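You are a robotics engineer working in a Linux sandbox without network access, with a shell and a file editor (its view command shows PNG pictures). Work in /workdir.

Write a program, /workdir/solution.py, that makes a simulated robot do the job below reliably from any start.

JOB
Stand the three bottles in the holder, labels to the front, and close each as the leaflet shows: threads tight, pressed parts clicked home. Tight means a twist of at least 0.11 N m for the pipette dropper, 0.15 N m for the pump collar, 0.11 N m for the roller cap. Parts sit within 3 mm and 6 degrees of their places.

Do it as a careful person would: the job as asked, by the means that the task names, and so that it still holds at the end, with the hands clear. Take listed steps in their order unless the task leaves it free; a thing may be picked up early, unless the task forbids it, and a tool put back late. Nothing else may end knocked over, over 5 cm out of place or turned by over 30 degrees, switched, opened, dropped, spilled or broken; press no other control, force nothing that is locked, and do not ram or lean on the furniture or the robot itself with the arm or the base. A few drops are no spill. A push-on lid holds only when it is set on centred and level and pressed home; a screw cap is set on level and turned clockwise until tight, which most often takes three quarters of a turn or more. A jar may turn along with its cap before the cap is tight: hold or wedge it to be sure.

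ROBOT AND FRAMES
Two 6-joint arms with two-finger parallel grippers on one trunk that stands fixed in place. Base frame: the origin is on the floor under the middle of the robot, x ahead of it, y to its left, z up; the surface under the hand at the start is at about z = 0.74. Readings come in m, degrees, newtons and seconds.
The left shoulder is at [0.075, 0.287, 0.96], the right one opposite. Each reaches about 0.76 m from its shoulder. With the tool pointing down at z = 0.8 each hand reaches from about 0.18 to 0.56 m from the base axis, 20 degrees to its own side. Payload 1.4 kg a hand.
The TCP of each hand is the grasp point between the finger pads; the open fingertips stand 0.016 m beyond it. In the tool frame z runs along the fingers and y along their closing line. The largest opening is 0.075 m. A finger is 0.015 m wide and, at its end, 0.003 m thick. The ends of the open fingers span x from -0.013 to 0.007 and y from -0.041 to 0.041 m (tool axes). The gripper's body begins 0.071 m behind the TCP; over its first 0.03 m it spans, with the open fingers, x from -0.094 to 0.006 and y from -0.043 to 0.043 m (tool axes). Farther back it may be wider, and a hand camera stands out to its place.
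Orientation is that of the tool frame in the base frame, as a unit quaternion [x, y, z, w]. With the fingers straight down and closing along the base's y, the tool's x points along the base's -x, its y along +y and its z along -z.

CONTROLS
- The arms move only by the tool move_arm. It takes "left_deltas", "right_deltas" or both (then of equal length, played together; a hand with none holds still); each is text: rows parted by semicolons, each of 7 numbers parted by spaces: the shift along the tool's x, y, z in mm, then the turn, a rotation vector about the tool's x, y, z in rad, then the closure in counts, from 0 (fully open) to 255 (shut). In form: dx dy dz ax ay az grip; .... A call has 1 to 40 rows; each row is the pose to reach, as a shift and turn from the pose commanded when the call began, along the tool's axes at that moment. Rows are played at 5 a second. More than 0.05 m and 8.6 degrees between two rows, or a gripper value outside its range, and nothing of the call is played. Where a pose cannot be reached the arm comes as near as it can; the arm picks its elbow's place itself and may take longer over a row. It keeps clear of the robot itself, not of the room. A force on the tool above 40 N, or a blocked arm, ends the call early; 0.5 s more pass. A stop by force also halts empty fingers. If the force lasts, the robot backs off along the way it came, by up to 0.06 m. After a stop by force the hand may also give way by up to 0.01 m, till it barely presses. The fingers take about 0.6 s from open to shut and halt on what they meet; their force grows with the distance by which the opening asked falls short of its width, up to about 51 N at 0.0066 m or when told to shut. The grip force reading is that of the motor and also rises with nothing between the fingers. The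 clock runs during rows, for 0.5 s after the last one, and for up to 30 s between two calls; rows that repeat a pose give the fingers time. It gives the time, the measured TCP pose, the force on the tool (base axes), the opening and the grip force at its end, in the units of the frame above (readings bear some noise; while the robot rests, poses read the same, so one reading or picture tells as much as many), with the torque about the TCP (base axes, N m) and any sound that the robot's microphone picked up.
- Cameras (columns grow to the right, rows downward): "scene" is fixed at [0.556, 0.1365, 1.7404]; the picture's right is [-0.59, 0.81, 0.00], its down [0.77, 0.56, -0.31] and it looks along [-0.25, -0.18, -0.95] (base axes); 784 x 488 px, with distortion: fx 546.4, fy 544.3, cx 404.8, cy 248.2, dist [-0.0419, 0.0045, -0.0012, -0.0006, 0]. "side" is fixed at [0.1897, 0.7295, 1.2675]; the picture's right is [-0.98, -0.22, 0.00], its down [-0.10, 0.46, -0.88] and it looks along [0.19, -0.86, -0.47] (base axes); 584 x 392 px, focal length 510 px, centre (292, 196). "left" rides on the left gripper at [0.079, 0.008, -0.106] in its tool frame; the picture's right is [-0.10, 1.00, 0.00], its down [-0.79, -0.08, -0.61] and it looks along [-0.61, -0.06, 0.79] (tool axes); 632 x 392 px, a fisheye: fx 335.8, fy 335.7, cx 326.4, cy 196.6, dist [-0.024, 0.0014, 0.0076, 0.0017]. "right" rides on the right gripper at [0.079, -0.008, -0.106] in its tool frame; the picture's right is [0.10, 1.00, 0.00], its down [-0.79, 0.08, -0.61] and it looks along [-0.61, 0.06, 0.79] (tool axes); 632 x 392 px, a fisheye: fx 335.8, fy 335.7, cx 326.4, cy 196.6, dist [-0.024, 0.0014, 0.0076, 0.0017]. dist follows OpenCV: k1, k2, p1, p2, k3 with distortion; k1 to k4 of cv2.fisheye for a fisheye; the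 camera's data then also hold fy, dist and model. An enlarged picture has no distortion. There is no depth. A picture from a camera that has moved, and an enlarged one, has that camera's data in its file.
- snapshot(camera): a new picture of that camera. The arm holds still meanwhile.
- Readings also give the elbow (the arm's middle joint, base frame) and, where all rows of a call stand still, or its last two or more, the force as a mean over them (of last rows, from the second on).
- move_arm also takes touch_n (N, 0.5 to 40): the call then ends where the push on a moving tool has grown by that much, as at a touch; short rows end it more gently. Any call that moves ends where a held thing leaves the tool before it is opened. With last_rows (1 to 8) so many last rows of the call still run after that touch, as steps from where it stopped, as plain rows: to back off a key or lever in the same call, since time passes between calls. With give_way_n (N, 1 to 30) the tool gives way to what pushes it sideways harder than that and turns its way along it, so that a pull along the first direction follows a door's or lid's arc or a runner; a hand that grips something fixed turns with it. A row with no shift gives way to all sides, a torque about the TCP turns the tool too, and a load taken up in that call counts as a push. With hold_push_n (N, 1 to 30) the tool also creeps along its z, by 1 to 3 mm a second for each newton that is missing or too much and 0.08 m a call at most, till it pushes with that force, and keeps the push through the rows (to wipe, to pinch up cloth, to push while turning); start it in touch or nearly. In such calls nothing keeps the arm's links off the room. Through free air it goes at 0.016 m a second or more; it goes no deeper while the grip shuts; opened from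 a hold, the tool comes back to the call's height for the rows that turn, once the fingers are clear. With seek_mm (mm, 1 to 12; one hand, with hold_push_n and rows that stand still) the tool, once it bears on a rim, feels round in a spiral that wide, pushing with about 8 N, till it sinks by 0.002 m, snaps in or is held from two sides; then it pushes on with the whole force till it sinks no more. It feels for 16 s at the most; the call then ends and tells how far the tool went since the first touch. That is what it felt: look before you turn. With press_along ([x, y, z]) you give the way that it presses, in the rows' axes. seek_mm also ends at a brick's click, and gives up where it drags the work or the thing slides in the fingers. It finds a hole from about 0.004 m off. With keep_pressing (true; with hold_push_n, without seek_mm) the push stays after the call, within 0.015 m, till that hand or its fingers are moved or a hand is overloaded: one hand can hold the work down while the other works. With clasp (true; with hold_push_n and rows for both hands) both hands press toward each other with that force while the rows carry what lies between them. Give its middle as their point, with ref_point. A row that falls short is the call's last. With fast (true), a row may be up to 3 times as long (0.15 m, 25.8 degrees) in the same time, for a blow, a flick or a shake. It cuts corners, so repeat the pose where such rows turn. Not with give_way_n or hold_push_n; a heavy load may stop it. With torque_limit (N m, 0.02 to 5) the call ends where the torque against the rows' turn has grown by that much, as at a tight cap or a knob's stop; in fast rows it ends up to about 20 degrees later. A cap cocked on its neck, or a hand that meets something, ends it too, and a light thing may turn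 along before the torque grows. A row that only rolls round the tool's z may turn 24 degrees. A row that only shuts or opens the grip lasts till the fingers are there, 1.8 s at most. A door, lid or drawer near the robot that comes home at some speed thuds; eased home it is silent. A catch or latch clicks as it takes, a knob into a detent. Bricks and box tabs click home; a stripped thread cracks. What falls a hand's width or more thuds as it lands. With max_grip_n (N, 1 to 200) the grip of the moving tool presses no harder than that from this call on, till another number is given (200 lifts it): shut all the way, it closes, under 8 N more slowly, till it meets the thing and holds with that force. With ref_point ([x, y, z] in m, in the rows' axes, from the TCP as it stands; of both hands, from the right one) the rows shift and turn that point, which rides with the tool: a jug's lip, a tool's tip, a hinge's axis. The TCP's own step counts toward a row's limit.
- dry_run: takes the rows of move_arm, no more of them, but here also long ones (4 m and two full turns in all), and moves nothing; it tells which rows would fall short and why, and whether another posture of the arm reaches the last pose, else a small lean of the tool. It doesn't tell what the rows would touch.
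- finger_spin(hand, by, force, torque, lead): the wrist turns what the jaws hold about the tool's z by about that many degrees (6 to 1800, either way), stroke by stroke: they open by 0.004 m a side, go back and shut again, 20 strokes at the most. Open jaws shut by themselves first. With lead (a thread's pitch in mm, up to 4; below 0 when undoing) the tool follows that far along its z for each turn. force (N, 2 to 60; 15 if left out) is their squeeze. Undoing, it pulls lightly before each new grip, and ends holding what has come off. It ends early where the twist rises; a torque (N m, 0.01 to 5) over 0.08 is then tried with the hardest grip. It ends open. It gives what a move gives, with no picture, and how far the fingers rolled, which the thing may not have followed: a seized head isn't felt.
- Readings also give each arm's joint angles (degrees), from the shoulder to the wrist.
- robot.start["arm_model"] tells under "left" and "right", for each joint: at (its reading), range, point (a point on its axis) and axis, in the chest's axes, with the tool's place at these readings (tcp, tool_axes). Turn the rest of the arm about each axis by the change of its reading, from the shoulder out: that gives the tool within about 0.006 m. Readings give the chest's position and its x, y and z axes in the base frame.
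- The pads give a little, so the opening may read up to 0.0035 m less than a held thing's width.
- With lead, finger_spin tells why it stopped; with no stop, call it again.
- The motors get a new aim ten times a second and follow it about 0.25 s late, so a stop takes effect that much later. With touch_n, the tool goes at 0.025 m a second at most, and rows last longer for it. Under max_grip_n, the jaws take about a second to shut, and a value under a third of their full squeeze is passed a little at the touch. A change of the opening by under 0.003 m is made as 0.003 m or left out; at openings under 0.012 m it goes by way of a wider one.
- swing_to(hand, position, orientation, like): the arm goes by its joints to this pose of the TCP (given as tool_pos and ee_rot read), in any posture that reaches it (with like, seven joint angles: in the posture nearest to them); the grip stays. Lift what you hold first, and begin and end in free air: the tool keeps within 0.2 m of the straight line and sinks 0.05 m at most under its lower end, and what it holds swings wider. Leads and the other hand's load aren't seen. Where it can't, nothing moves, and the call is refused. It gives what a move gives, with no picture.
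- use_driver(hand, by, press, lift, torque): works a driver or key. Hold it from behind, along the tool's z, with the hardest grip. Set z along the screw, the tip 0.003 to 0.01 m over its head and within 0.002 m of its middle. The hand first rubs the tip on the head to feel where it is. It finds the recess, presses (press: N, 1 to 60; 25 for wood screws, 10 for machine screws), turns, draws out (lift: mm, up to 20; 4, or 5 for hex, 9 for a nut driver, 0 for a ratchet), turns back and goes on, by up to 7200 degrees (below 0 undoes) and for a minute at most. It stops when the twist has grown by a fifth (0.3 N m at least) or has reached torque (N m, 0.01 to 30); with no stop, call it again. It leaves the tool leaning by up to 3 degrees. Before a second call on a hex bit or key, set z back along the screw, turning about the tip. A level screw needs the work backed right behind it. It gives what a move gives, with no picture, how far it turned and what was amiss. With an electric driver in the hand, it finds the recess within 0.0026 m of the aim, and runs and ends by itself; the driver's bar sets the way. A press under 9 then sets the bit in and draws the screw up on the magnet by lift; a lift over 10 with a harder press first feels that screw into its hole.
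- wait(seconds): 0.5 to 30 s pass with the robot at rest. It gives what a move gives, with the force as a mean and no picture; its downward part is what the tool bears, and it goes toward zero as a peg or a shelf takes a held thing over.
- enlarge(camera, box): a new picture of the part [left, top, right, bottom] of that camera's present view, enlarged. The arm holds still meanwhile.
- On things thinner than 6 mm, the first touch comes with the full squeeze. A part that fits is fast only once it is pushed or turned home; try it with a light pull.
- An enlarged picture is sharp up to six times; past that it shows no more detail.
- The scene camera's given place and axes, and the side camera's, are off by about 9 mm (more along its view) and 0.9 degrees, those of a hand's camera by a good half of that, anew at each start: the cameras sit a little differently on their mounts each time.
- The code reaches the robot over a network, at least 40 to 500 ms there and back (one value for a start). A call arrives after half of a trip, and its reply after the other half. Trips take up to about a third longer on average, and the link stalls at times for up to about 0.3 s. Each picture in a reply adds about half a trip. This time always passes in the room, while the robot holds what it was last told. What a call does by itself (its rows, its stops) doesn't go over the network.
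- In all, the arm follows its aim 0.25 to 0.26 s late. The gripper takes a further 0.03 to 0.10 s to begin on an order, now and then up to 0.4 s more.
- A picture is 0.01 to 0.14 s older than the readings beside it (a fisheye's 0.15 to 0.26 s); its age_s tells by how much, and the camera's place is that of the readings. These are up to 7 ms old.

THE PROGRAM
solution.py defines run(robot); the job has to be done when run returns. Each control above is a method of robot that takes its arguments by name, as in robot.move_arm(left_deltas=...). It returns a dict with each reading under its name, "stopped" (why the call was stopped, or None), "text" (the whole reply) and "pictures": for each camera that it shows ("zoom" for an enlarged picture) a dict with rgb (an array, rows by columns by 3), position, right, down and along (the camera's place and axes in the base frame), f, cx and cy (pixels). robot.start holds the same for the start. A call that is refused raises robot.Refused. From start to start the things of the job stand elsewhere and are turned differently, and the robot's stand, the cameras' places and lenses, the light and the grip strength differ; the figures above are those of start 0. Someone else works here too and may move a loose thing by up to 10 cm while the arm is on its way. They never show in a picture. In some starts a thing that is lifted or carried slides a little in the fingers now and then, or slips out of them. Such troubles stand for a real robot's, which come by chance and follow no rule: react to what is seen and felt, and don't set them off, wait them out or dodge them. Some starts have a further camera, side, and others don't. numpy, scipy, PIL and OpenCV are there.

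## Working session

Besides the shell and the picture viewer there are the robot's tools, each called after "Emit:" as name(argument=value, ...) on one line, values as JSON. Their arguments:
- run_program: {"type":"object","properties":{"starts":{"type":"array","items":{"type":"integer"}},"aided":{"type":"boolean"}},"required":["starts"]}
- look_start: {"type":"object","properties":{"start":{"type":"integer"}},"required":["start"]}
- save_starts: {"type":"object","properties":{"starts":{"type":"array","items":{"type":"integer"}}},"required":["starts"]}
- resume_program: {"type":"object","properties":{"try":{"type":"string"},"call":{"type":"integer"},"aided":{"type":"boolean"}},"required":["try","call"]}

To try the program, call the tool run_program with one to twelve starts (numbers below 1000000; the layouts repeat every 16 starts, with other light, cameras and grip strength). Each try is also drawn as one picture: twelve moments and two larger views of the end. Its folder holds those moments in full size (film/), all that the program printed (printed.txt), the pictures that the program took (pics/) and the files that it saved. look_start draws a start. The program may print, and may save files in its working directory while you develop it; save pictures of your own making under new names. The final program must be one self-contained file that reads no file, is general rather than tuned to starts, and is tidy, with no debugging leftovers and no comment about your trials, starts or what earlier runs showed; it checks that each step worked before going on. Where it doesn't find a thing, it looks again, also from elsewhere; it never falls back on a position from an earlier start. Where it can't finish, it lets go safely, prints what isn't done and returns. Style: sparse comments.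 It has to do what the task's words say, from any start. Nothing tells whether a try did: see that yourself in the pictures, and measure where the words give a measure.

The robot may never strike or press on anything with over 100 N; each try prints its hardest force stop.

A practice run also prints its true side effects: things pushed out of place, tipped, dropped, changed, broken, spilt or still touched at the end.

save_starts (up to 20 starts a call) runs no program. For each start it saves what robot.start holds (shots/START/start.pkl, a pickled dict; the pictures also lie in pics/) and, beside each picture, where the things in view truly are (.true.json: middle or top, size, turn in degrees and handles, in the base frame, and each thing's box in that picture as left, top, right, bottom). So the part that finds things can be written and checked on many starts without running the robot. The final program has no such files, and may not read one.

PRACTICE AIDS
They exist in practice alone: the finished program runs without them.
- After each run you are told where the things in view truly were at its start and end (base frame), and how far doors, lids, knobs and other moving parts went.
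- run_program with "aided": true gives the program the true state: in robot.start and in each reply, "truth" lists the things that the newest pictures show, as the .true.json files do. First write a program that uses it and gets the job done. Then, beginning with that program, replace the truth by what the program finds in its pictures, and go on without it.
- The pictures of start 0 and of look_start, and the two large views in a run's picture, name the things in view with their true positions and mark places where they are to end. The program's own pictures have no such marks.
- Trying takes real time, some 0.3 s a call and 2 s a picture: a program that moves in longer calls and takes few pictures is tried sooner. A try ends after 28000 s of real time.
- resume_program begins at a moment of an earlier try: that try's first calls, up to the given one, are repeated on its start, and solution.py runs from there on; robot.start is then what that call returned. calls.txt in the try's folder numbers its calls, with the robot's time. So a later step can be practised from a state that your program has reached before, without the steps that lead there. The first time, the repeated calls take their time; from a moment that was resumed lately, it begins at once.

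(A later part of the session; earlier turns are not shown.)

```bash
cd /workdir && cat src/j_hands.py
```

```text
# ---------------------------------------------------------------- handling

def check(cell, arm, part, span=1.0, *others):
    """Looks at a part that has to be there."""
    if not cell.look(arm, part.centre(), span * part.span, *others, part)[-1]:
        if part is not arm.held:
            part.lose()
        raise Failed("the %s isn't where it should be" % part.name)


def close_in(cell, grasp, slack=2.3):
    """Brings the open fingers round the part."""
    arm, part, hold = grasp.arm, grasp.part, grasp.hold
    for attempt in range(5):
        pad = apply(inv(grasp.tool()), grasp.pad())
        miss = apply(inv(arm.tool.pose()), grasp.pad()) - pad
        drop = (apply(arm.tool.pose(), pad) - grasp.pad())[2]
        dbg(' close in', miss, drop)  #D
        if norm(miss) > 8:
            arm.follow(arm.line(grasp.tool(), 10))
        elif max(abs(drop) / hold.play, np.abs(miss[:2]).max() / slack) < 1 + 0.2 * attempt:
            return
        arm.settle(arm.nudged(pad, grasp.pad(), [1, 3, 4]), True)
        check(cell, arm, part)
    raise Failed("the fingers don't get round the %s" % part.name)


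def grip(grasp):
    arm, hold = grasp.arm, grasp.hold
    arm.play([arm.q - arm.sag] * 3, [0] * 3, max_grip_n=hold.squeeze)
    dbg(' gripped', arm.width)  #D
    if abs(arm.width + 1 - hold.width) > 3.5:
        raise Failed("the fingers missed the %s" % grasp.part.name)


def let_go(arm, opening):
    arm.play([arm.q - arm.sag] * 3, [arm.opening, opening, opening])


def reach_for(cell, grasp):
    arm, part = grasp.arm, grasp.part
    cell.make_way(arm)
    for _ in range(3):
        before = part.centre()
        cell.travel(arm, cell.lifted(arm, arm.reach(grasp.tool()), part.top() + 16), grasp.hold.opening)
        check(cell, arm, part, 1.5)
        if norm(apply(inv(arm.tool.pose()) @ grasp.tool(), [0, 0, TIP])[1:2]) < 9 or norm(part.centre() - before) < 3:
            break
    close_in(cell, grasp)


def take_hold(cell, grasp):
    arm, part, height = grasp.arm, grasp.part, grasp.hold.height + 3 * (not grasp.hold.side)
    reach_for(cell, grasp)
    grip(grasp)
    part.attach(arm.tool)
    arm.grasp = grasp
    part.loosen(about(np.eye(4), [0, 0, height], doubt(1.0, 0.5, 1.5 + 2 * grasp.hold.side, 1.5)))
    _, H, _ = cell.belief.relative(arm.tool, part)
    across = (part.local[:3, :3] @ adjoint(pose([0, 0, -height]))[:3] @ H)[1:2]
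    cell.belief.assume(across, -apply(part.local, [0, 0, height])[1:2], [0.3])


def pick(cell, grasp):
    arm, part, lift = grasp.arm, grasp.part, lift_for(grasp.part)
    take_hold(cell, grasp)
    arm.follow(arm.line(raised(arm.tool.pose(), lift), 10))
    check(cell, arm, part)


def carry_to(cell, arm, T):
    """Takes the held part to a pose; it may slide on the way."""
    part = arm.held
    cell.travel(arm, arm.reach(T @ inv(part.local)))
    part.loosen(cell.slip(arm, part) / 60)
    check(cell, arm, part)


def line_up(cell, arm, seat, turn):
    """Holds the part over its seat so that the shoulder alone can swing it in."""
    part, side = arm.held, arm.grasp.hold.side
    gap = max(11, seat.clear - seat.entry + 6)
    meeting = arm.reach(seat.pose(seat.entry, turn) @ inv(part.local))
    hover = meeting - SHOULDER_ONLY * gap / norm((part.place() - arm.chain.base)[:2])
    arm.follow(arm.line(arm.tool_at(hover), 8))
    blind = 0
    for attempt in range(6):
        low = seat.offset(part)[2] < seat.entry + gap - 6
        if attempt or low:
            q = arm.nudged(apply(part.local, [0, 0, seat.lip]), seat.mouth(), [1, 2, 3, 4] if side else [1, 3, 4])
            q[1] = q[1] + hover[1] - meeting[1] if low or side else arm.q[1]
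            arm.settle(q, bool(low or side))
        blind = 0 if look_at_mouth(cell, arm, seat) else blind + 1
        if blind > 1:
            raise Failed("the %s can't be seen over its seat" % part.name)
        lip = apply(part.local, [0, 0, seat.lip])
        miss = apply(arm.tool_at(arm.nudged(lip, seat.mouth(), [1])), lip) - seat.mouth()
        dbg(' line up', miss, 'gap', seat.offset(part)[2] - seat.entry, 'tilt', rotvec(inv(seat.pose(0, turn)) @ part.pose()) / DEG, TRUTH(part.name), TRUTH(seat.base.name))  #D
        if norm(miss) < seat.play * (1 + 0.2 * attempt) and not blind:
            break


def look_at_mouth(cell, arm, seat):
    part = arm.held
    return all(cell.look(arm, (seat.mouth() + part.centre()) / 2, 1.3 * part.span, seat.base, part))


def swing_in(arm, seat, depth):
    """Lowers the part by the shoulder while friction holds the other joints."""
    held = arm.q - arm.sag
    lip = apply(arm.held.local, [0, 0, seat.lip])
    fall = arm.nudged(lip, seat.mouth() - depth * UP, [1])[1] - arm.q[1]
    rows = 4 + int(abs(fall) / (0.8 * DEG))
    arm.play([held + SHOULDER_ONLY * x for x in np.linspace(LEAD[1], LEAD[1] + 0.2 * DEG + fall, rows)])
    dbg(' swung in', seat.offset(arm.held), 'entry', seat.entry, arm.force, 'lag', (arm.aim - arm.q) / DEG)  #D


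def choose_turn(cell, arm, seat):
    turns = seat_turns(seat, arm.grasp.hold)
    costs, rises = seating_costs(arm, cell.room(arm.held), seat, arm.grasp.hold, arm.held.local, turns)
    if not np.isfinite(costs.min()):
        raise Failed("the %s can't go to its seat the way it is held" % arm.held.name)
    if seat.offset(arm.held)[2] < 150 and norm(seat.offset(arm.held)[:2]) < 30:
        costs += np.abs(wrap(turns - bearing((inv(seat.pose()) @ arm.held.pose())[:3, 0])))
    dbg(' turn', turns[costs.argmin()] / DEG, 'cost', costs.min(), 'rise', rises[costs.argmin()])  #D
    return turns[costs.argmin()], rises[costs.argmin()]


def set_in(cell, arm, seat):
    """Gets the held part into its seat. Where it lands on the rim, that tells how far off it is."""
    part = arm.held
    carry_to(cell, arm, seat.pose(seat.clear + 22, choose_turn(cell, arm, seat)[0]))
    if not cell.look(arm, seat.mouth(), 170, cell.holder, *[seat.base] * (seat.base is not cell.holder))[-1]:
        raise Failed("the %s isn't where it was" % seat.base.name)
    MARK('over ' + part.name)  #D
    cell.clicked = False
    for _ in range(5):
        turn, rise = choose_turn(cell, arm, seat)
        line_up(cell, arm, seat, turn)
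        swing_in(arm, seat, min(max(7, seat.entry - seat.caught + 4), seat.entry - rise + 1))
        look_at_mouth(cell, arm, seat)
        dbg(' seen', seat.offset(part), TRUTH(part.name), TRUTH(seat.base.name))  #D
        if seat.offset(part)[2] < seat.caught or cell.clicked:
            return sink(arm, seat, turn, max(rise, seat.rest))
        seat.assume_height(part, seat.entry - 0.3, 0.5)
        dbg(' resting', seat.offset(part), 'size %.2f%%' % (100 * part.size.share))  #D
    raise Failed("the %s doesn't go in" % part.name)


def sink(arm, seat, turn, rise):
    """Lowers the part along the seat's axis, a stretch at a time, until it is near a height."""
    part = arm.held
    while seat.offset(part)[2] > rise + 7:
        before = seat.offset(part)[2]
        goal = max(rise + 3, before - 20)
        arm.follow(arm.line(seat.pose(goal, turn) @ inv(part.local), 5))
        dbg(' sink', seat.offset(part), arm.force)  #D
        if seat.offset(part)[2] > (before + goal) / 2 + 1:
            raise Failed("the %s sticks on its way in" % part.name)
    bear_down(arm, seat.offset(part)[2] - rise, 3.5 * (rise <= seat.rest), 2)
    dbg(' down', seat.offset(part), arm.force, TRUTH(part.name), TRUTH(seat.base.name))  #D


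def bear_down(arm, way, force, rows):
    """Goes straight down by some way and then pushes."""
    path = arm.line(raised(arm.tool.pose(), -max(way, 0.1)), 5)
    goal = path[-1]
    aims = arm.led(path) if way > 4 or not force else []
    arm.play(aims + [goal - arm.sag + arm.load(goal, [0, 0, -force])] * rows)
    return goal


def press(cell, arm, seat):
    """Pushes the held part harder and harder until there is a click."""
    goal = bear_down(arm, seat.offset(arm.held)[2], 8, 2)
    for force in range(12, 43, 5):
        if cell.clicked:
            break
        arm.play([goal - arm.sag + arm.load(goal, [0, 0, -force])] * 2)
        dbg(' press', force, arm.force, arm.tool.place() - arm.tool_at(goal)[:3, 3], cell.clicked)  #D
    arm.play([(arm.aim + goal) / 2, goal - arm.sag])
    arm.held.fastened = cell.clicked


def release(cell, arm, parent):
    grasp, part = arm.grasp, arm.held
    part.attach(parent)
    arm.grasp = None
    let_go(arm, grasp.hold.opening)
    return part


def withdraw(cell, arm, part):
    arm.follow(arm.steps(arm.q, cell.lifted(arm, arm.q, part.top() + 10), 10))
    if in_sight(arm, part):
        check(cell, arm, part, 1.3, *[part.parent] * isinstance(part.parent, Thing))
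    dbg(' left', part.name, part.local[:3, 3], rotvec(part.local) / DEG, TRUTH(part.name))  #D


def in_sight(arm, part):
    x, y, z = apply(inv(arm.camera.pose()), part.centre())
    return abs(y) < 0.62 * z and abs(x) < 1.2 * z


def leave_in(cell, arm, seat):
    side = arm.grasp.hold.side
    part = release(cell, arm, seat.base)
    if side:
        part.put(seat.base, seat.local @ pose([0, 0, seat.rest], rot_z(bearing(part.local[:3, 0]))), doubt(0.7, 2.5, 1.5, 2))
    part.loosen(doubt(0.5, 1.0, 1.0, 1.0))
    withdraw(cell, arm, part)


def put_down(cell, arm, T):
    """Puts the held part down at a pose on a tray or the table."""
    part = arm.held
    carry_to(cell, arm, raised(T, 25))
    T = raised(T, (TRAY_FLOOR if cell.in_tray(T[:3, 3]) else TABLE) - apply(T, part.hull)[:, 2].min())
    arm.follow(arm.line(raised(T, 6) @ inv(part.local), 8))
    bear_down(arm, part.place()[2] - T[2, 3] + 1, 3, 3)
    release(cell, arm, cell.belief.room)
    part.loosen(cell.slip(arm, part) / 4)
    withdraw(cell, arm, part)


def turn_by(arm, part, angle):
    """Turns the gripped closure clockwise along its thread with a light push, and reads the twist that this takes."""
    start, axis = arm.tool.pose(), part.place()
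    angles = np.linspace(0, angle, int(abs(angle) / (13 * DEG)) + 2)[1:]
    path = [arm.reach(raised(turned(start, -a * UP, axis), -a * THREAD)) for a in angles]
    aims = [aim + arm.load(q, [0, 0, -3]) for aim, q in zip(arm.led(path), path)]
    arm.play(aims + aims[-1:], fast=True)
    dbg('  turn %.0f' % (rotvec(arm.tool.pose() @ inv(start))[2] / DEG), 'dz %.1f' % (arm.tool.place()[2] - start[2, 3]), arm.force, arm.torque, arm.width, TRUTH(part.name))  #D
    return arm.torque[2]


def screw(cell, part, seat):
    """Screws a closure down stroke by stroke. The grip is so light that it slips before the thread can strip."""
    grasp, sweep = plan_strokes(cell, part, np.pi)
    arm, tight = grasp.arm, SCREWED[part.name]
    reach_for(cell, grasp)
    free, bias = np.inf, np.zeros(6)
    for _ in range(int(7 * np.pi / sweep)):
        grip(grasp)
        pieces = 1 if seat.offset(part)[2] > 1.3 + sweep * THREAD else int(sweep / (55 * DEG)) + 1
        for piece in range(pieces):
            torque = turn_by(arm, part, sweep / pieces)
            free, done = min(free, torque), sweep * (piece + 1) / pieces
            if torque - free > 0.09:
                break
        for _ in range(5):
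            if 0.09 < torque - free < tight:
                torque = turn_by(arm, part, 4 * DEG)
        let_go(arm, grasp.hold.opening)
        part.local = raised(part.local, -min(done * THREAD, max(0, seat.offset(part)[2])))
        part.loosen(doubt(0.3, 0.7, 0.7, 0))
        if torque - free >= tight:
            part.fastened = True
            break
        path = [arm.reach(grasp.tool(-a)) for a in np.linspace(done, 0, int(done / (20 * DEG)) + 2)[1:]]
        arm.play([aim + bias for aim in arm.led(path + path[-1:])], fast=True)
        bias -= 0.7 * (arm.q - path[-1])
        check(cell, arm, part, 1.3, part.parent)
        dbg(' height', seat.offset(part), TRUTH(part.name))  #D
        close_in(cell, grasp, 4.0)
    withdraw(cell, arm, part)
```

```bash
cd /workdir && cat src/c_vision.py; cat exp/dev.py exp/m3.py tools/l.sh tools/mk.py tools/mv.py tools/ed.py; ls runs | tail -20
```

```text
# ---------------------------------------------------------------- seeing

RAY_STEPS = np.cumsum(0.4 * 1.075 ** np.arange(48))


class Fit:
    """A pose in the camera's frame, what the picture tells of it, and the share of its edges that were found,
    in all and on its weakest side."""

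    def __init__(self, T, info, hits, outward):
        self.T, self.info, self.count = T, info, len(hits)
        self.support = float(hits.sum() / max(self.count, 1))
        sides = np.arange(8) * np.pi / 4
        weights = np.maximum(outward @ [np.cos(sides), np.sin(sides)], 0) ** 6
        shares = (hits @ weights + 0.3) / (weights.sum(0) + 1)
        self.weakest = float(shares[weights.sum(0) > 2].min(initial=self.support))


class View:
    """An undistorted picture. Poses that its methods take are in the camera's frame."""

    def __init__(self, rgb, f, centre):
        self.rgb, self.f, self.centre = np.asarray(rgb, np.float32), f, centre
        self.size = np.array(self.rgb.shape[1::-1])
        self.maps = {}
        self.soft = cv2.GaussianBlur(self.rgb, (0, 0), 1.0)
        self.gx = cv2.Sobel(self.soft, cv2.CV_32F, 1, 0, scale=0.125)
        self.gy = cv2.Sobel(self.soft, cv2.CV_32F, 0, 1, scale=0.125)
        self.slope = np.sqrt((self.gx ** 2 + self.gy ** 2).sum(2))
        self.grain = max(0.35, float(np.percentile(self.slope[::4, ::4], 40)))

    def reduced(self, k):
        """The picture k times smaller, in which only strong edges count."""
        if k > 1 and -k not in self.maps:
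            w, h = self.size // k
            rgb = self.rgb[:h * k, :w * k].reshape(h, k, w, k, 3).mean((1, 3))
            small = View(rgb, self.f / k, (self.centre + 0.5) / k - 0.5)
            small.grain = max(small.grain, 0.005 * float(np.percentile(rgb, 80)))
            self.maps[-k] = small
        return self.maps.get(-k, self)

    def project(self, P):
        return P[..., :2] / np.maximum(P[..., 2:], 1.0) * self.f + self.centre

    def on_level(self, camera, uv, z):
        d = np.c_[(uv - self.centre) / self.f, np.ones(len(uv))] @ camera[:3, :3].T
        return camera[:3, 3] + d * (z - camera[2, 3]) / np.minimum(d[:, 2:], -1e-6)

    def shows(self, uv, border=4):
        return ((uv > border) & (uv < self.size - 1 - border)).all(-1)

    def sample(self, image, uv):
        uv = np.asarray(uv, np.float32)
        flat = uv.reshape(len(uv), -1, 2)
        got = cv2.remap(image, flat[..., 0], flat[..., 1], cv2.INTER_LINEAR, borderMode=cv2.BORDER_REPLICATE)
        return got.reshape(uv.shape[:-1] + image.shape[2:])

    def hidden(self, P, blockers):
        hit, rays = np.zeros(len(P), bool), unit(P)
        for solid, T in blockers:
            middle, radius = bounds(solid)
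            ahead = ((P - apply(T, middle)) * rays).sum(1)
            near = (np.linalg.norm(np.cross(rays, apply(T, middle)), axis=1) < radius) & (ahead > -radius) & ~hit
            if near.any():
                ahead = ahead[near, None]
                steps = np.where(ahead > radius, ahead + np.linspace(-radius, radius, len(RAY_STEPS)), RAY_STEPS)
                hit[near] = solid.inside(apply(inv(T), P[near, None] - rays[near, None] * steps[..., None])).any(1)
        return hit

    def visible_edges(self, solid, T, blockers=(), gap=5.0, whole=False):
        P, t = solid.edges(inv(T)[:3, 3], gap * norm(T[:3, 3]) / self.f)
        Q = apply(T, P)
        keep = (self.shows(self.project(Q)) | whole) & (Q[:, 2] > 20)
        keep &= np.linalg.norm(np.cross(unit(Q), t @ T[:3, :3].T), axis=1) > 0.25
        keep[keep] = ~self.hidden(Q[keep], [(solid, T), *blockers])
        return P[keep], t[keep]

    def outline(self, P, t, T):
        Q = apply(T, P)
        uv = self.project(Q)
        along = unit(self.project(Q + 0.05 * t @ T[:3, :3].T) - uv)
        return Q, uv, np.c_[-along[:, 1], along[:, 0]]

    def nearest_edges(self, uv, n, reach):
        """Along each normal: the offset of the likeliest edge, and how clear that edge is."""
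        s = np.arange(-reach - 1, reach + 1.01, 0.5)
        at = uv[:, None] + s[:, None] * n[:, None]
        side = np.c_[n[:, 1], -n[:, 0]][:, None]
        gx = sum(self.sample(self.gx, at + k * side) for k in (-1.5, 0, 1.5)) / 3
        gy = sum(self.sample(self.gy, at + k * side) for k in (-1.5, 0, 1.5)) / 3
        nx, ny = n[:, 0, None, None], n[:, 1, None, None]
        across = np.linalg.norm(gx * nx + gy * ny, axis=2)
        askew = np.linalg.norm(gy * nx - gx * ny, axis=2)
        a, b, c = across[:, :-4], across[:, 2:-2], across[:, 4:]
        peak = (b >= across[:, 1:-3]) & (b > across[:, 3:-1]) & (askew[:, 2:-2] < 0.5 * b)
        clear = np.where(peak, b ** 2 / (b ** 2 + (3 * self.grain) ** 2), 0)
        best = (clear * b ** 0.25 * np.exp(-0.7 * (s[2:-2] / reach) ** 2)).argmax(1)
        rows = np.arange(len(uv))
        a, b, c = a[rows, best], b[rows, best], c[rows, best]
        shift = np.clip(0.5 * (c - a) / np.maximum(2 * b - a - c, 1e-6), -0.6, 0.6)
        return s[2:-2][best] + shift, clear[rows, best]

    def refine(self, solid, T, prior, mean=None, blockers=(), reach=6.0, gap=4.0):
        """Moves the solid until its edges lie on those of the picture."""
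        mean = T if mean is None else mean
        for k, r in enumerate(np.r_[np.geomspace(reach, 2.0, 6), 2.0]):
            if k % 3 == 0:
                P, t = self.visible_edges(solid, T, blockers, gap)
            if len(P) < 8:
                return Fit(T, np.zeros((6, 6)), np.zeros(0), np.zeros((0, 2)))
            Q, uv, n = self.outline(P, t, T)
            off, clear = self.nearest_edges(uv, n, r)
            g = np.c_[n, -(n * Q[:, :2]).sum(1) / Q[:, 2]] * self.f / Q[:, 2:] @ T[:3, :3]
            J = np.c_[g, np.cross(P, g)]
            pull, x = twist(inv(T) @ mean), np.zeros(6)
            for scale in (r / 2, r / 3, r / 4):
                w = clear / (1 + ((off - J @ x) / scale) ** 2) ** 2 * min(1.0, 40 / len(P)) / (0.15 * r) ** 2
                info = J.T @ (w[:, None] * J)
                x = np.linalg.solve(info + prior, J.T @ (w * off) + prior @ pull)
            T = T @ from_twist(x)
        outward = n * np.sign(((uv - uv.mean(0)) * n).sum(1))[:, None]
        near = np.clip(0.2 * self.f / Q[:, 2], 0.8, 1.3)
        return Fit(T, info, clear * np.exp(-0.5 * ((off - J @ x) / near) ** 2), outward)

    def edge_maps(self, slack):
        """For each of twelve directions: how clear an edge lies within slack pixels."""
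        if slack not in self.maps:
            xx, xy, yy = (self.gx ** 2).sum(2), (self.gx * self.gy).sum(2), (self.gy ** 2).sum(2)
            total = xx + yy + 1e-6
            clear = total / (total + (4 * self.grain) ** 2 + 0.5 * cv2.GaussianBlur(total, (0, 0), 2.5))
            disc = cv2.getStructuringElement(cv2.MORPH_ELLIPSE, (2 * slack + 1,) * 2)
            maps = []
            for a in np.arange(12) * np.pi / 12:
                c, s = np.float32(np.cos(a)), np.float32(np.sin(a))
                share = np.square(np.square(np.square((xx * c * c + 2 * xy * c * s + yy * s * s) / total)))
                m = cv2.GaussianBlur(cv2.dilate(clear * share, disc), (0, 0), 0.5 * slack + 0.3)
                m[[0, -1]] = m[:, [0, -1]] = 0.15
                maps.append(m)
            self.maps[slack] = np.array(maps)
        return self.maps[slack]

    def match(self, solid, T, shifts, slack, blockers=(), most=120, whole=False):
        """How well the solid's edges agree with the picture for each of many shifts of it."""
        P, t = self.visible_edges(solid, T, blockers, max(4.0, 4 * bounds(solid)[1] * self.f / norm(T[:3, 3]) / most), whole)
        if len(P) < 8:
            return np.zeros(len(shifts))
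        some = np.unique(np.linspace(0, len(P) - 1, most).astype(int))
        Q, _, n = self.outline(P[some], t[some], T)
        which = np.round(np.arctan2(n[:, 1], n[:, 0]) * 12 / np.pi).astype(int) % 12
        uv = np.clip(self.project(Q + shifts[:, None]) + 0.5, 0, self.size - 1).astype(int)
        return self.edge_maps(slack)[which, uv[..., 1], uv[..., 0]].mean(1)

    def search(self, solid, T, cov, blockers=(), tries=3):
        """Fits the solid at the places that match best among those that the covariance allows."""
        middle, radius = bounds(solid)
        centre = apply(T, middle)
        ray, pixel = unit(centre), centre[2] / self.f
        side = unit(np.cross([0, 1, 0], ray))
        axes = np.array([side, np.cross(ray, side), ray])
        A = axes @ T[:3, :3] @ adjoint(pose(-middle))[:3]
        S = A @ cov @ A.T
        slope = np.linalg.solve(S[:2, :2], S[:2, 2])
        within = 3.5 * np.sqrt(np.diag(S)[:2]) + 2.0
        slack = int(np.clip(round(within.max() / pixel / 25), 1, 4))
        step = max(1.5 * slack * pixel, within.max() / 30)
        deep = step * norm(centre) / radius
        grid = np.stack(np.meshgrid(*(np.arange(-int(w / s), int(w / s) + 1) * s for w, s in (
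            (within[0], step), (within[1], step), (3 * np.sqrt(S[2, 2] - slope @ S[:2, 2]), deep)))), -1)
        grid[..., 2] += grid[..., :2] @ slope
        shifts = grid.reshape(-1, 3) @ axes
        values, ways = np.linalg.eigh(cov[3:, 3:] * ([[1, 1, 0], [1, 1, 0], [0, 0, 0]] if isinstance(solid, Lathe) else 1))
        turns = [np.zeros(3)]
        for sigma, way in zip(np.sqrt(values[1:]), ways.T[1:]):
            n = min(2, int(sigma * radius / pixel / (3 + 2 * slack)))
            turns = [v + way * k * 2 * sigma / (n + 0.5) for v in turns for k in range(-n, n + 1)]
        starts = [T @ turned(np.eye(4), v, middle) for v in turns]
        score = np.array([self.match(solid, start, shifts, slack, blockers).reshape(grid.shape[:3]) for start in starts])
        tops = np.flatnonzero((score == ndimage.maximum_filter(score, (1, 3, 3, 3))) & (score >= 0.85 * score.max()))
        tops = tops[np.argsort(-score.ravel()[tops])[:tries]]
        prior = np.linalg.inv(2 * cov)
        fits = [self.refine(solid, shifted(starts[i // len(shifts)], shifts[i % len(shifts)]), prior, T, blockers, 4.0 + slack)
                for i in tops]
        return max(fits, key=lambda fit: fit.support)


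def as_view(picture):
    return View(picture["rgb"], float(picture["f"]), np.array([picture["cx"], picture["cy"]]) - 0.5)


def camera_pose(picture):
    axes = np.array([picture["right"], picture["down"], picture["along"]], float).T
    return pose(np.array(picture["position"], float) * 1000, Rotation.from_matrix(axes).as_matrix())
import base64, zlib, traceback
NAMES={'capping holder':'holder','dropper show bottle':'brown bottle','spray show bottle':'green bottle','roller show bottle':'blue bottle','spray pump':'pump','neck wiper':'wiper','pipette dropper':'dropper','pump collar':'collar','spray button':'button','spray cover':'cover','roller ball':'ball','roller cap':'cap','closure tray':'rack','show bottle tray':'white tray'}
DBG['truth']={}
def TRUTH(n):
    t=DBG['truth'].get(n)
    return '' if t is None else '<%s %s y%d t%d>'%(n[:6],np.round(np.r_[t['centre'][:2],t['foot_top_z']]*1000).astype(int),t['yaw'],t['tilt'])
def truepose(t):
    n=NAMES[t['name']];c=np.array(t['centre'])*1000;R=rot_z(t['yaw']*DEG)
    if n=='holder': return pose([*c[:2],740],R)@pose([0,2,0])
    if n=='rack': return pose([*c[:2],744],R)@pose([0,72,0])
    if n=='white tray': return pose([*c[:2],744],R)
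    if n=='dropper' and t['tilt']>30: return pose(c,rot_z((t['yaw']-90)*DEG)@rot([0,t['tilt']*DEG,0]))@pose([0,0,-49.5])
    return pose([*c[:2],808 if n=='pump' else 744],R)
def from_truth(cell):
    for n,t in DBG['truth'].items():
        th=cell.things[n];th.known=True;th.put(cell.belief.room,truepose(t),doubt(1.5,.1,.1,.7) if n!='dropper' else doubt(2,2,3,0))
SKIP=('belief','cell','robot','solid','skin','hull','at','things','arms','frames','seats','holder')
def _enc(cell,v):
    if isinstance(v,(Frame,Size)): return('@f',cell.belief.frames.index(v))
    if isinstance(v,Arm): return('@a',cell.arms.index(v))
    if isinstance(v,Grasp): return('#g',cell.arms.index(v.arm),v.part.name,HOLDS[v.part.name].index(v.hold),v.spin,v.lean)
    return v
def _dec(cell,v):
    if isinstance(v,tuple) and len(v)==2 and isinstance(v[0],str) and v[0][0]=='@': return (cell.belief.frames if v[0]=='@f' else cell.arms)[v[1]]
    if isinstance(v,tuple) and len(v)==6 and v[0]=='#g': return Grasp(cell.arms[v[1]],cell.things[v[2]],HOLDS[v[2]][v[3]],v[4],v[5])
    return v
def state(cell):
    def d(o):
        o=dict(vars(o))
        if 'chain' in o: o['chain']=vars(o['chain'])
        if 'lens' in o: o['lens']={k:v for k,v in o['lens'].items() if k!='rgb'}
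        return {k:_enc(cell,v) for k,v in o.items() if k not in SKIP}
    return dict(objs=[d(o) for o in[cell]+cell.arms+cell.belief.frames],cov=cell.belief.cov)
def restore(cell,S):
    fr=cell.belief.frames
    if len(S['objs'])<len(fr)+3:
        k=fr.index(cell.things['white tray']);new=fr[k:k+4];del fr[k:k+4];fr+=new;at=0
        for f in fr: n=f.at.stop-f.at.start;f.at=slice(at,at+n);at+=n
        cell.belief.cov[-14:]=cell.belief.cov[:,-14:]=0;cell.belief.cov[-1,-1]=cell.belief.cov[-8,-8]=4e-4
    for o,d in zip([cell]+cell.arms+cell.belief.frames,S['objs']):
        for k,v in d.items():
            if k=='chain': c=Chain.__new__(Chain);vars(c).update(v);v=c
            if k=='lens': v=dict(v,rgb=np.zeros((392,632,3),np.uint8))
            if k!='held': setattr(o,k,_dec(cell,v))
    n=len(S['cov']);cell.belief.cov[:n,:n]=S['cov']
def MARK(tag):
    dbg('=====',tag,'t=%.0f'%DBG.get('clock',0),'real %.0f'%(time.time()-DBG['t0']));dump('mark',(tag,zlib.compress(pickle.dumps(state(DBG['cell'])))))
_call=Cell.call
def _logged(self,name,**k):
    DBG['calls']+=1;r=_call(self,name,**k);DBG['cell']=self
    if r.get('clock') is not None: DBG['clock']=r['clock']
    for t in r.get('truth') or[]:
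        if t['name'] in NAMES: DBG['truth'][NAMES[t['name']]]=t
    extra=[l for l in r['text'].split('\n') if l and not l.startswith(('clock','left_','right_','chest','left joints','right joints','truth','stops so far'))]
    if name not in('enlarge','snapshot') and(extra or r['stopped']): dbg('  TEXT',str(extra)[:400])
    return r
Cell.call=_logged
def _flush():
    if DBG.get('pic') is not None:
        P=DBG['pic'];P['fits']=[(_name(s),T,g,[(_name(b),B) for b,B in bl]) for s,T,g,bl in DBG['draw']];dump('pic',P)
    DBG['pic']=None;DBG['draw']=[]
def _name(s):
    return('F',s.width/1.02,s.margin) if isinstance(s,Fingers) else([n for n in SHAPES if SHAPES[n] is s]+['?'])[0]
_view=as_view
def as_view(p):
    v=_view(p);_flush();DBG['npic']+=1;cv2.imwrite('p%03d.jpg'%DBG['npic'],np.asarray(p['rgb'])[:,:,::-1],[1,97,cv2.IMWRITE_JPEG_SAMPLING_FACTOR,cv2.IMWRITE_JPEG_SAMPLING_FACTOR_444])
    DBG['pic']=dict({k:v for k,v in p.items() if k!='rgb'},n=DBG['npic'],at=DBG['calls'],truth=dict(DBG['truth']),state=zlib.compress(pickle.dumps(state(DBG['cell']))) if DBG.get('keep') else None);dbg(' pic',DBG['npic'],'f %d'%p['f'])
    return v
def begin(robot):
    DBG['t0']=time.time()
    for t in robot.start.get('truth') or[]:
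        if t['name'] in NAMES: DBG['truth'][NAMES[t['name']]]=t
    if RESUME:
        calls,start,S=pickle.loads(base64.b64decode(RESUME));now=robot.start
        class R:
            def __getattr__(s,k): return start if k=='start' else getattr(robot,k)
        cell=Cell(R());cell.robot=robot;restore(cell,pickle.loads(zlib.decompress(S)));DBG['calls']=0;DBG['base']=calls;dump('start',start)
    else:
        cell=Cell(robot);dump('start',{k:({c:dict(p,rgb=p['rgb'][:1,:1]) for c,p in v.items()} if k=='pictures' else v) for k,v in robot.start.items()})
    DBG['cell']=cell
    return cell
def steps(cell,*todo):
    for tag,f in todo:
        MARK(tag)
        try: f()
        except Exception as e:
            dbg('FAILED',traceback.format_exc()[-700:]);print('FAILED',tag,repr(e));break
    MARK('end');_flush()
class Enough(Exception): pass
_attempt=attempt
def attempt(cell,step,*a):
    t=_attempt(cell,step,*a)
    if t:
        DBG['troubles']=DBG.get('troubles',0)+1;print('[%d]'%DBG['calls'],t)
        if DBG['troubles']>=MAXTROUBLE: raise Enough()
    return t
def run(robot):
    c=begin(robot);DBG['keep']=KEEP
    P={n:18 for n in(*BOTTLES,*CLOSURES) if ONLY is None or n in ONLY};tr={}
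    todo=[('survey',lambda:attempt(c,survey))]*(not RESUME)+[('work',lambda:work(c,P,tr)),('inspect',lambda:attempt(c,inspect)),('work2',lambda:work(c,P,tr))]
    steps(c,*todo,('park',lambda:[c.park(a) for a in c.arms]))
    print('not home',[n for n in P if not c.things[n].home],'t=%.0f'%DBG.get('clock',0))
KEEP=True
ONLY=None
MAXTROUBLE=6
#!/bin/bash
# l.sh RUN.START from to [grep -v pattern] [width]
d=$(printf "runs/%03d_start%s" ${1%.*} ${1#*.})
awk -v a=$2 -v b=$3 '{ if (match($0,/^\[[0-9]+\]/)) n=substr($0,2,RLENGTH-2)+0; if(n>=a&&n<=b) print }' /workdir/$d/log.txt | grep -vE "${4:-ZZZ}" | sed -E 's/  +/ /g; s/\[ /[/g; s/ \]/]/g; s/ bottle//g; s/surprise/s/; s/ size -?[0-9.]+%//' | cut -c1-${5:-190}
import sys,glob,base64
sys.path.insert(0,'/workdir')
from tools.lib import *
# mk.py main.py [run tag]  -> dev solution.py (optionally resumed from a mark)
main=sys.argv[1];res=''
if len(sys.argv)>2:
    L=load(sys.argv[2]);st=[x for k,c,x in L if k=='start'][0];c,x=[(c,x) for k,c,x in L if k=='mark' and (x[0]==sys.argv[3] or str(c)==sys.argv[3])][-1]
    res=base64.b64encode(pickle.dumps((c,st,x[1]))).decode();n=len(open(rd(sys.argv[2])+'/calls.txt').read().strip().split('\n'));last=max(c for k,c,x in L)
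    print('resume',rd(sys.argv[2]),'call',n-last+c)
txt='\n\n'.join(open(f).read() for f in sorted(glob.glob('/workdir/src/*.py'))+['/workdir/exp/dev.py',main])+'\nRESUME=%r\n'%res
compile(txt,'solution.py','exec');open('/workdir/solution.py','w').write(txt)
import sys; sys.path.insert(0,'/workdir')
from tools.lib import *
D=np.pi/180
for k,c,x in load(sys.argv[1]):
    if k=='move' and int(sys.argv[2])<=c<=int(sys.argv[3]):
        side,rows,q,F,Tq,w,opt,st=x
        print(c,side[0],len(rows),'q',q/D,'lag',(rows[-1]-q)/D,'F',F,'w %.0f'%w,'fast'*bool(opt.get('fast')),(st or'')[:40])
def sub(f,a,b,n=1):
    f='/workdir/'+f;s=open(f).read();assert s.count(a)>=1,(f,a);open(f,'w').write(s.replace(a,b) if n==0 else s.replace(a,b,n))
def cut(f,a,b,new):
    f='/workdir/'+f;s=open(f).read();i=s.index(a);j=s.index(b,i+1) if b else len(s);open(f,'w').write(s[:i]+new+s[j:])
017_start0
017_start20
017_start23
017_start26
017_start28
017_start3
017_start5
017_start8
017_start9
018_start13
018_start6
019_start32
019_start35
019_start36
019_start39
019_start45
019_start47
020_start35
021_start35
022_start35
```

```bash
cd /workdir && grep -E "=====|TROUBLE" runs/019_start47/log.txt | cut -c1-120 | head -60; tools/l.sh 19.47 1 125 "pic|fit|settle|TEXT|line up|close in|label" 220 | head -70
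```

```text
[0] ===== survey t=0 real 0
[31] ===== work t=81 real 242
[31] ===== brown bottle t=81 real 242
[40] ===== held brown bottle t=102 real 288
[43] ===== over brown bottle t=107 real 302
[56] ===== green bottle t=124 real 350
[64] ===== held green bottle t=137 real 383
[67] ===== over green bottle t=142 real 397
[82] ===== blue bottle t=166 real 458
[92] ===== held blue bottle t=184 real 495
[95] ===== over blue bottle t=189 real 508
[110] ===== wiper t=212 real 569
[199] TROUBLE the wiper is nowhere to be seen
[202] ===== pump t=387 real 946
[209] TROUBLE the fingers missed the pump
[213] ===== pump t=409 real 982
[225] ===== held pump t=432 real 1029
[228] ===== over pump t=436 real 1039
[239] ===== collar t=450 real 1073
[249] ===== held collar t=470 real 1104
[252] ===== over collar t=474 real 1116
[265] TROUBLE the collar sticks on its way in
[272] ===== collar t=506 real 1190
[326] ===== button t=604 real 1424
[335] ===== held button t=624 real 1455
[338] ===== over button t=628 real 1465
[389] TROUBLE the button doesn't go in
[396] ===== button t=723 real 1691
[410] TROUBLE the fingers don't get round the button
[414] ===== button t=767 real 1753
[429] ===== cover t=788 real 1800
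[437] ===== held cover t=802 real 1824
[440] ===== over cover t=806 real 1835
[484] ===== ball t=878 real 2018
[496] ===== held ball t=904 real 2059
[499] ===== over ball t=908 real 2069
[543] TROUBLE the ball doesn't go in
    if DBG['troubles']>=MAXTROUBLE: raise Enough()
[554] ===== end t=998 real 2269
[6] LOOK left [480. -40. 740.] 0 ['holder']
[8] guesses True [('holder', 0.9, [509.0, 44.0])]
[8] rivals [('holder', 0.9)]
[8] FOUND holder [525.36 29.58 762.98] [0. -0. 1.] <holder [513 33 740 776] y-66 t0>
[8] LOOK left [460. 220. 740.] 0 ['white tray', 'brown', 'green', 'blue', 'cap', 'cover']
[10] guesses True [('white tray', 0.64, [526.0, 287.0])]
[10] rivals [('white tray', 0.64)]
[10] FOUND white tray [525.44 285.08 750.] [-0. 0. 1.] <white [516 286 740 751] y-96 t0>
[10] guesses True [('brown', 0.92, [587.0, 238.0]), ('cover', 0.91, [457.0, 335.0]), ('brown', 0.88, [590.0, 237.0]), ('green', 0.84, [525.0, 329.0]), ('cap', 0.82, [471.0, 247.0]), ('green', 0.8, [512.0, 332.0]), ('gree
[11] rivals [('brown', 0.8), ('brown', 0.79), ('brown', 0.33)]
[11] FOUND brown [588.58 236.76 781.37] [0. 0.01 1.] <brown [577 238 744 818] y-96 t0>
[12] rivals [('cover', 0.86)]
[12] FOUND cover [458.62 335.76 767.3] [0. 0. 1.] <cover [448 335 744 791] y-96 t0>
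[13] rivals [('green', 0.75), ('green', 0.45), ('green', 0.66), ('green', 0.44)]
[13] FOUND green [526.67 328.78 781.45] [-0. 0. 1.] <green [515 328 744 818] y-96 t0>
[14] rivals [('cap', 0.85)]
[14] FOUND cap [472.5 248.13 759.76] [0. 0.01 1.] <cap [462 249 744 775] y-96 t0>
[15] rivals [('blue', 0.72), ('blue', 0.66), ('blue', 0.46)]
[15] FOUND blue [602.69 320.43 781.4] [-0. 0.01 1.] <blue b [590 321 744 818] y-96 t0>
[15] LOOK right [525.96 29.42 740.02] 0 []
[18] LOOK right [505.96 -230.58 740.02] 0 ['grey tray', 'rack', 'dropper', 'pump', 'collar', 'button', 'ball', 'wiper']
[20] NOT SEEN white tray
[20] guesses True [('rack', 1.07, [527.0, -241.0])]
[20] rivals [('rack', 1.07)]
[20] FOUND rack [529.34 -239.79 776.01] [0. 0. 1.] <rack [466 -221 740 808] y-90 t0>
[20] guesses True [('grey tray', 0.58, [457.0, -237.0])]
[20] rivals [('grey tray', 0.58)]
[20] FOUND grey tray [455.7 -237.12 749.95] [-0. 0. 1.] 
[20] guesses False [('dropper', 0.8, [467.0, -166.0]), ('dropper', 0.45, [479.0, -186.0]), ('dropper', 0.45, [477.0, -159.0])]
[21] rivals [('dropper', 0.42), ('dropper', 0.67)]
[21] FOUND dropper [478.81 -158.7 753.51] [0.5 -0.85 -0.16] <droppe [481 -142 735 786] y31 t103>
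[21] guesses True [('collar', 0.84, [460.0, -288.0]), ('button', 0.82, [389.0, -236.0]), ('pump', 0.78, [528.0, -276.0]), ('ball', 0.68, [386.0, -234.0]), ('ball', 0.68, [461.0, -236.0]), ('button', 0.5, [460.0, -288.0])
[22] rivals [('collar', 0.8), ('button', 0.51)]
[22] FOUND collar [460.84 -289.46 751.31] [0.01 0. 1.] <collar [471 -271 744 758] y-90 t0>
[23] rivals [('button', 0.64), ('ball', 0.27)]
[23] FOUND button [388.96 -235.95 751.18] [0. 0.01 1.] <button [398 -220 744 758] y-90 t0>
[24] rivals [('pump', 0.85)]
[24] FOUND pump [529.55 -277.3 789.64] [-0. 0.01 1.] <pump [538 -257 750 829] y-90 t0>
[25] rivals [('ball', 0.87)]
[25] FOUND ball [462.39 -238.48 755.23] [-0. 0.01 1.] <ball [471 -221 744 766] y-90 t0>
[25] LOOK right [455.6 -237.51 740.] 0 ['wiper']
[27] NOT SEEN white tray
[27] LOOK right [456.66 -237.22 740.] 0.800 ['wiper']
[29] NOT SEEN white tray
[29] LOOK right [456.66 -237.33 740.] -0.800 ['wiper']
[31] NOT SEEN holder
[31] NOT SEEN white tray
[31] ===== work t=81 real 242
[31] ===== brown t=81 real 242
[31] PLAN direct brown 0.313 here 0.146 there 0.016
[31] PLAN brown 0.313 left h 66 lean 15.000 spin 80.000 via None
[38] gripped 16.800
[40] ===== held brown t=102 real 288
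[40] turn 0.000 cost 0.102 rise 0.000
[43] ===== over brown t=107 real 302
[43] turn 0.000 cost 0.135 rise 0.000
[50] swung in [-0.7 -0.49 16.14] entry 22.000 [-2.2 0.3 1.4] lag [0.04 1.49 -0.08 0.07 -0.14 -0.06]
[51] seen [-0.89 -0.46 16.68] <brown [490 93 769 844] y-67 t1> <holder [513 33 740 776] y-66 t0>
[52] sink [0.81 0.55 5.55] [5.2 -3.1 1.6]
[53] down [-0.18 -0.42 1.59] [0.6 -0.1 1.7] <brown [490 93 754 828] y-67 t0> <holder [513 33 740 776] y-66 t0>
[56] left brown [-65.84 -0.37 14.48] [0.13 0.25 -0.36] <brown [490 93 754 828] y-67 t0>
[56] ===== green t=124 real 350
[56] PLAN direct green 0.514 here 0.016 there 0.174
[56] PLAN green 0.514 left h 66 lean 22.000 spin 70.000 via None
[62] gripped 18.800
[64] ===== held green t=137 real 383
[64] turn 0.000 cost 0.091 rise 0.000
[67] ===== over green t=142 real 397
[67] turn 0.000 cost 0.115 rise 0.000
[76] swung in [-0.83 -0.59 14.49] entry 22.000 [-6.4 4.4 0.4] lag [-0. 1.25 0. 0.2 -0.01 -0.06]
```

```bash
cd /workdir && tools/l.sh 19.47 202 272 "pic|TEXT|NOT SEEN white" 200 | head -120
```

```text
[202] ===== pump t=387 real 946
[202] PLAN direct pump 3.390 here 1.104 there 1.585
[202] PLAN pump 3.390 right h 5 lean 28.000 spin 310.000 via None
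[205] fit pump sup 0.72 weak 0.51 n 220 s 1.7 [-0.32 2.35 0.83 -0.03 -0.06 0.]
[205] close in [16.13 1.07 27.87] 32.179
[207] settle True [0.04 -0.24 0.14 -0.27 0.07 -0.13]
[208] fit pump sup 0.74 weak 0.64 n 345 s 2.0 [-2.01 0.19 1.3 -0.08 0.14 -0.17]
[208] close in [1.99 -1.16 -1.08] 0.012
[209] gripped 18.200
[209] TROUBLE the fingers missed the pump
[213] ===== pump t=409 real 982
[213] PLAN direct pump 3.347 here 1.054 there 1.592
[213] PLAN pump 3.347 right h 5 lean 28.000 spin 310.000 via None
[215] fit pump sup 0.71 weak 0.48 n 216 s 2.0 [-1.4 -3.44 0.97 -0.66 0.11 -0.08]
[215] close in [11.5 -3.23 28.85] 30.931
[217] settle True [0.08 0.24 -0. -0.22 0.06 0.04]
[218] fit pump sup 0.75 weak 0.66 n 343 s 1.2 [0.22 0.43 0.96 0.04 -0.09 0.01]
[218] close in [-0.32 0.88 -2.87] -2.682
[219] settle True [0.06 0.01 -0.63 0.32 -0.01 -0.08]
[220] fit pump sup 0.76 weak 0.68 n 339 s 0.4 [0.03 -0.03 0.33 -0.01 -0.03 -0.]
[220] close in [3.19 1.82 1.02] 2.423
[221] settle True [-0.04 -0.25 0.62 -0.24 -0.02 -0.03]
[222] fit pump sup 0.73 weak 0.66 n 343 s 0.6 [-0.33 -0.44 0.32 -0.1 0. -0.03]
[222] close in [-1.88 -0.9 -0.02] -0.888
[223] gripped 11.900
[225] fit pump sup 0.60 weak 0.41 n 443 s 1.1 [0.13 0.16 0.28 1.49 0.18 -0.]
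[225] ===== held pump t=432 real 1029
[225] turn 160.000 cost 1.047 rise 0.000
[227] fit pump SLIP sup 0.61 weak 0.33 n 438 s 0.1 [0.18 -0.15 -0.01 -0.37 -0.48 0.01]
[228] fit holder SLIP sup 0.81 weak 0.36 n 298 s 2.3 [-4.1 1.05 -1.08 0.5 0.2 -0.79]
[228] fit green sup 0.73 weak 0.63 n 225 s 2.6 [0.37 0.01 -0.18 0.09 0.15 -0.21]
[228] ===== over pump t=436 real 1039
[228] turn 160.000 cost 1.061 rise 0.000
[230] fit green sup 0.70 weak 0.45 n 258 s 3.5 [-1.96 5.2 1.99 0.72 0.15 -0.75]
[230] fit pump sup 0.46 weak 0.28 n 339 s 0.3 [0.02 0. -0.01 0.04 0.07 0.]
[230] line up [-0.61 -1.03 -0.] gap 5.163 tilt [-0.51 -0.19 0.27] <pump [517 34 831 911] y-82 t1> <green [516 35 754 828] y-66 t0>
[231] swung in [-0.12 -2.56 48.86] entry 58 [-10. -6.5 -1.9] lag [-0.03 1.54 -0.7 0.5 -0.17 0.09]
[232] fit green SLIP sup 0.76 weak 0.59 n 244 s 1.4 [0.04 -3.47 -5.79 -0.73 -0.14 -0.06]
[232] fit pump sup 0.47 weak 0.28 n 336 s 0.4 [-0.02 0. -0.01 0.04 0.07 -0.]
[232] seen [0.97 0.13 52.76] <pump [516 33 818 897] y-82 t0> <green [516 35 754 828] y-66 t0>
[233] sink [0.15 0.14 30.19] [5.4 4.1 1.7]
[234] sink [-0.62 0.48 7.74] [-2.3 -1. 1.6]
[235] sink [-0.35 1.85 5.56] [5.5 4. 1.6]
[236] down [-1.13 1.83 2.23] [3.6 3.4 4.7] <pump [516 34 770 849] y-82 t0> <green [516 34 754 828] y-66 t0>
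[239] fit green sup 0.72 weak 0.32 n 230 s 2.1 [-0.07 1.88 2.69 0.54 0.13 -0.21]
[239] fit pump sup 0.72 weak 0.60 n 257 s 2.1 [-1.9 0.66 1.24 0.05 -0.03 -0.11]
[239] left pump [0.51 -0.23 75.6] [0.21 0.17 159.96] <pump [516 34 770 849] y-82 t0>
[239] ===== collar t=450 real 1073
[239] PLAN direct collar 1.421 here 0.692 there 0.578
[239] PLAN collar 1.421 right h 4.500 lean 22.000 spin 0.000 via None
[241] fit collar sup 0.77 weak 0.69 n 378 s 2.8 [3.8 -1. 1.29 -0.38 -1.09 -0.05]
[241] close in [5.22 2.23 22.96] 23.306
[243] settle True [-0.03 0.01 -0.46 0.22 -0.17 0.01]
[244] fit collar sup 0.83 weak 0.68 n 566 s 1.6 [-0.57 -0.26 0.77 -0.14 -0.14 -0.01]
[244] close in [3.65 0.94 -0.64] 0.787
[245] settle True [-0.05 -0.05 0.04 0.02 -0.04 -0.06]
[246] fit collar sup 0.83 weak 0.66 n 562 s 1.1 [0.39 -0.89 0.39 -0.14 -0.13 -0.09]
[246] close in [0.1 0.25 0.06] 0.091
[247] gripped 25.700
[249] fit collar sup 0.84 weak 0.71 n 471 s 0.6 [-0.19 -0.01 0.34 0.13 -0.04 -0.]
[249] ===== held collar t=470 real 1104
[249] turn 100.000 cost 1.125 rise 0.000
[251] fit collar sup 0.85 weak 0.70 n 467 s 0.2 [-0.11 -0. 0.1 0. -0. 0.]
[252] fit holder SLIP sup 0.86 weak 0.59 n 393 s 2.2 [-4.1 12.5 8.14 1.93 0.61 0.17]
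[252] fit green sup 0.75 weak 0.33 n 182 s 1.6 [0.53 -0.02 -0.37 -0.06 0.06 -0.28]
[252] ===== over collar t=474 real 1116
[252] turn 100.000 cost 1.341 rise 0.000
[254] fit green SLIP sup 0.64 weak 0.06 n 184 s 2.7 [0.59 -2.99 -7.97 -1.24 -0.81 1.06]
[254] fit collar sup 0.84 weak 0.66 n 358 s 0.1 [0.03 0. -0.01 0. -0. -0.]
[254] line up [2.74 -0.25 0.] gap 40.294 tilt [0.75 -5.67 -1.01] <collar [525 39 863 880] y-58 t5> <green [516 34 754 828] y-66 t0>
[255] settle False [0.03 -0. 0.24 -0.54 0.13 -0.06]
[256] fit green SLIP sup 0.66 weak 0.40 n 210 s 1.7 [-1.64 2.06 3.25 0.52 0.99 -1.51]
[256] fit collar sup 0.84 weak 0.66 n 365 s 0.1 [0.01 0.01 -0. 0. 0.01 -0.]
[256] line up [0.47 1.63 0.] gap 35.209 tilt [0.43 -4.82 0.85] <collar [523 40 862 879] y-58 t5> <green [516 34 754 828] y-66 t0>
[257] settle False [0.04 0.14 0.68 0.09 0.22 -0.09]
[258] fit green sup 0.76 weak 0.57 n 176 s 1.2 [-0.91 0.89 0.03 0.23 0.13 -0.15]
[258] fit collar sup 0.85 weak 0.74 n 365 s 0.3 [-0. -0.02 -0.02 -0. 0.01 0.]
[258] line up [-2.7 -1.21 0.] gap 29.331 tilt [0.24 -3.49 0.97] <collar [520 37 856 873] y-58 t4> <green [516 34 754 828] y-66 t0>
[259] settle False [0.05 0.27 0.18 0.11 0.02 -0.09]
[260] fit green sup 0.73 weak 0.58 n 178 s 1.2 [-0.89 0.89 -0.29 0.12 0.13 0.03]
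[260] fit collar sup 0.84 weak 0.66 n 364 s 0.2 [-0. -0.01 -0.02 -0.01 0. -0.]
[260] line up [-0.83 -0.82 0.] gap 26.415 tilt [0.06 -3.6 0.92] <collar [521 37 854 870] y-58 t4> <green [516 34 754 828] y-66 t0>
[261] settle False [0.03 0.06 -0.18 0.17 -0.13 -0.14]
[262] fit green sup 0.76 weak 0.55 n 180 s 0.9 [-0.68 0.75 -0.01 0.1 0.08 -0.]
[262] fit collar sup 0.84 weak 0.65 n 364 s 0.1 [-0. 0. 0.01 -0. 0.01 0.]
[262] line up [0.05 -0.47 0.] gap 26.804 tilt [0.02 -3.8 0.91] <collar [522 37 854 870] y-58 t4> <green [516 34 754 828] y-66 t0>
[263] swung in [-0.68 0.34 10.45] entry 11 [0.2 0.7 4.1] lag [-0.05 2.36 -0.48 0.37 -0.1 0.11]
[264] fit green SLIP sup 0.75 weak 0.49 n 273 s 1.5 [0.56 -2.9 -2.31 -0.94 -0.43 1.02]
[264] fit collar sup 0.65 weak 0.47 n 349 s 1.5 [0.09 -0.06 -0.07 -0.06 0.13 -0.]
[264] seen [-0. 1.83 12.8] <collar [518 35 831 845] y-58 t0> <green [516 34 754 828] y-66 t0>
[265] sink [-0.97 1.71 11.7] [-13.3 -9.1 -0.7]
[265] TROUBLE the collar sticks on its way in
[270] fit green SLIP sup 0.88 weak 0.81 n 274 s 1.6 [-3.56 7.11 5.52 1.51 0.28 -0.16]
[270] fit collar sup 0.80 weak 0.71 n 382 s 1.6 [0.25 -0.53 -2.27 -0.03 0.27 -0.08]
[270] left collar [0.17 -0.83 73.37] [-0.27 0.43 99.87] <collar [516 34 825 840] y-60 t0>
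[272] ===== collar t=506 real 1190
[272] STROKES collar 4.619 left [28. 350. 110.]
```

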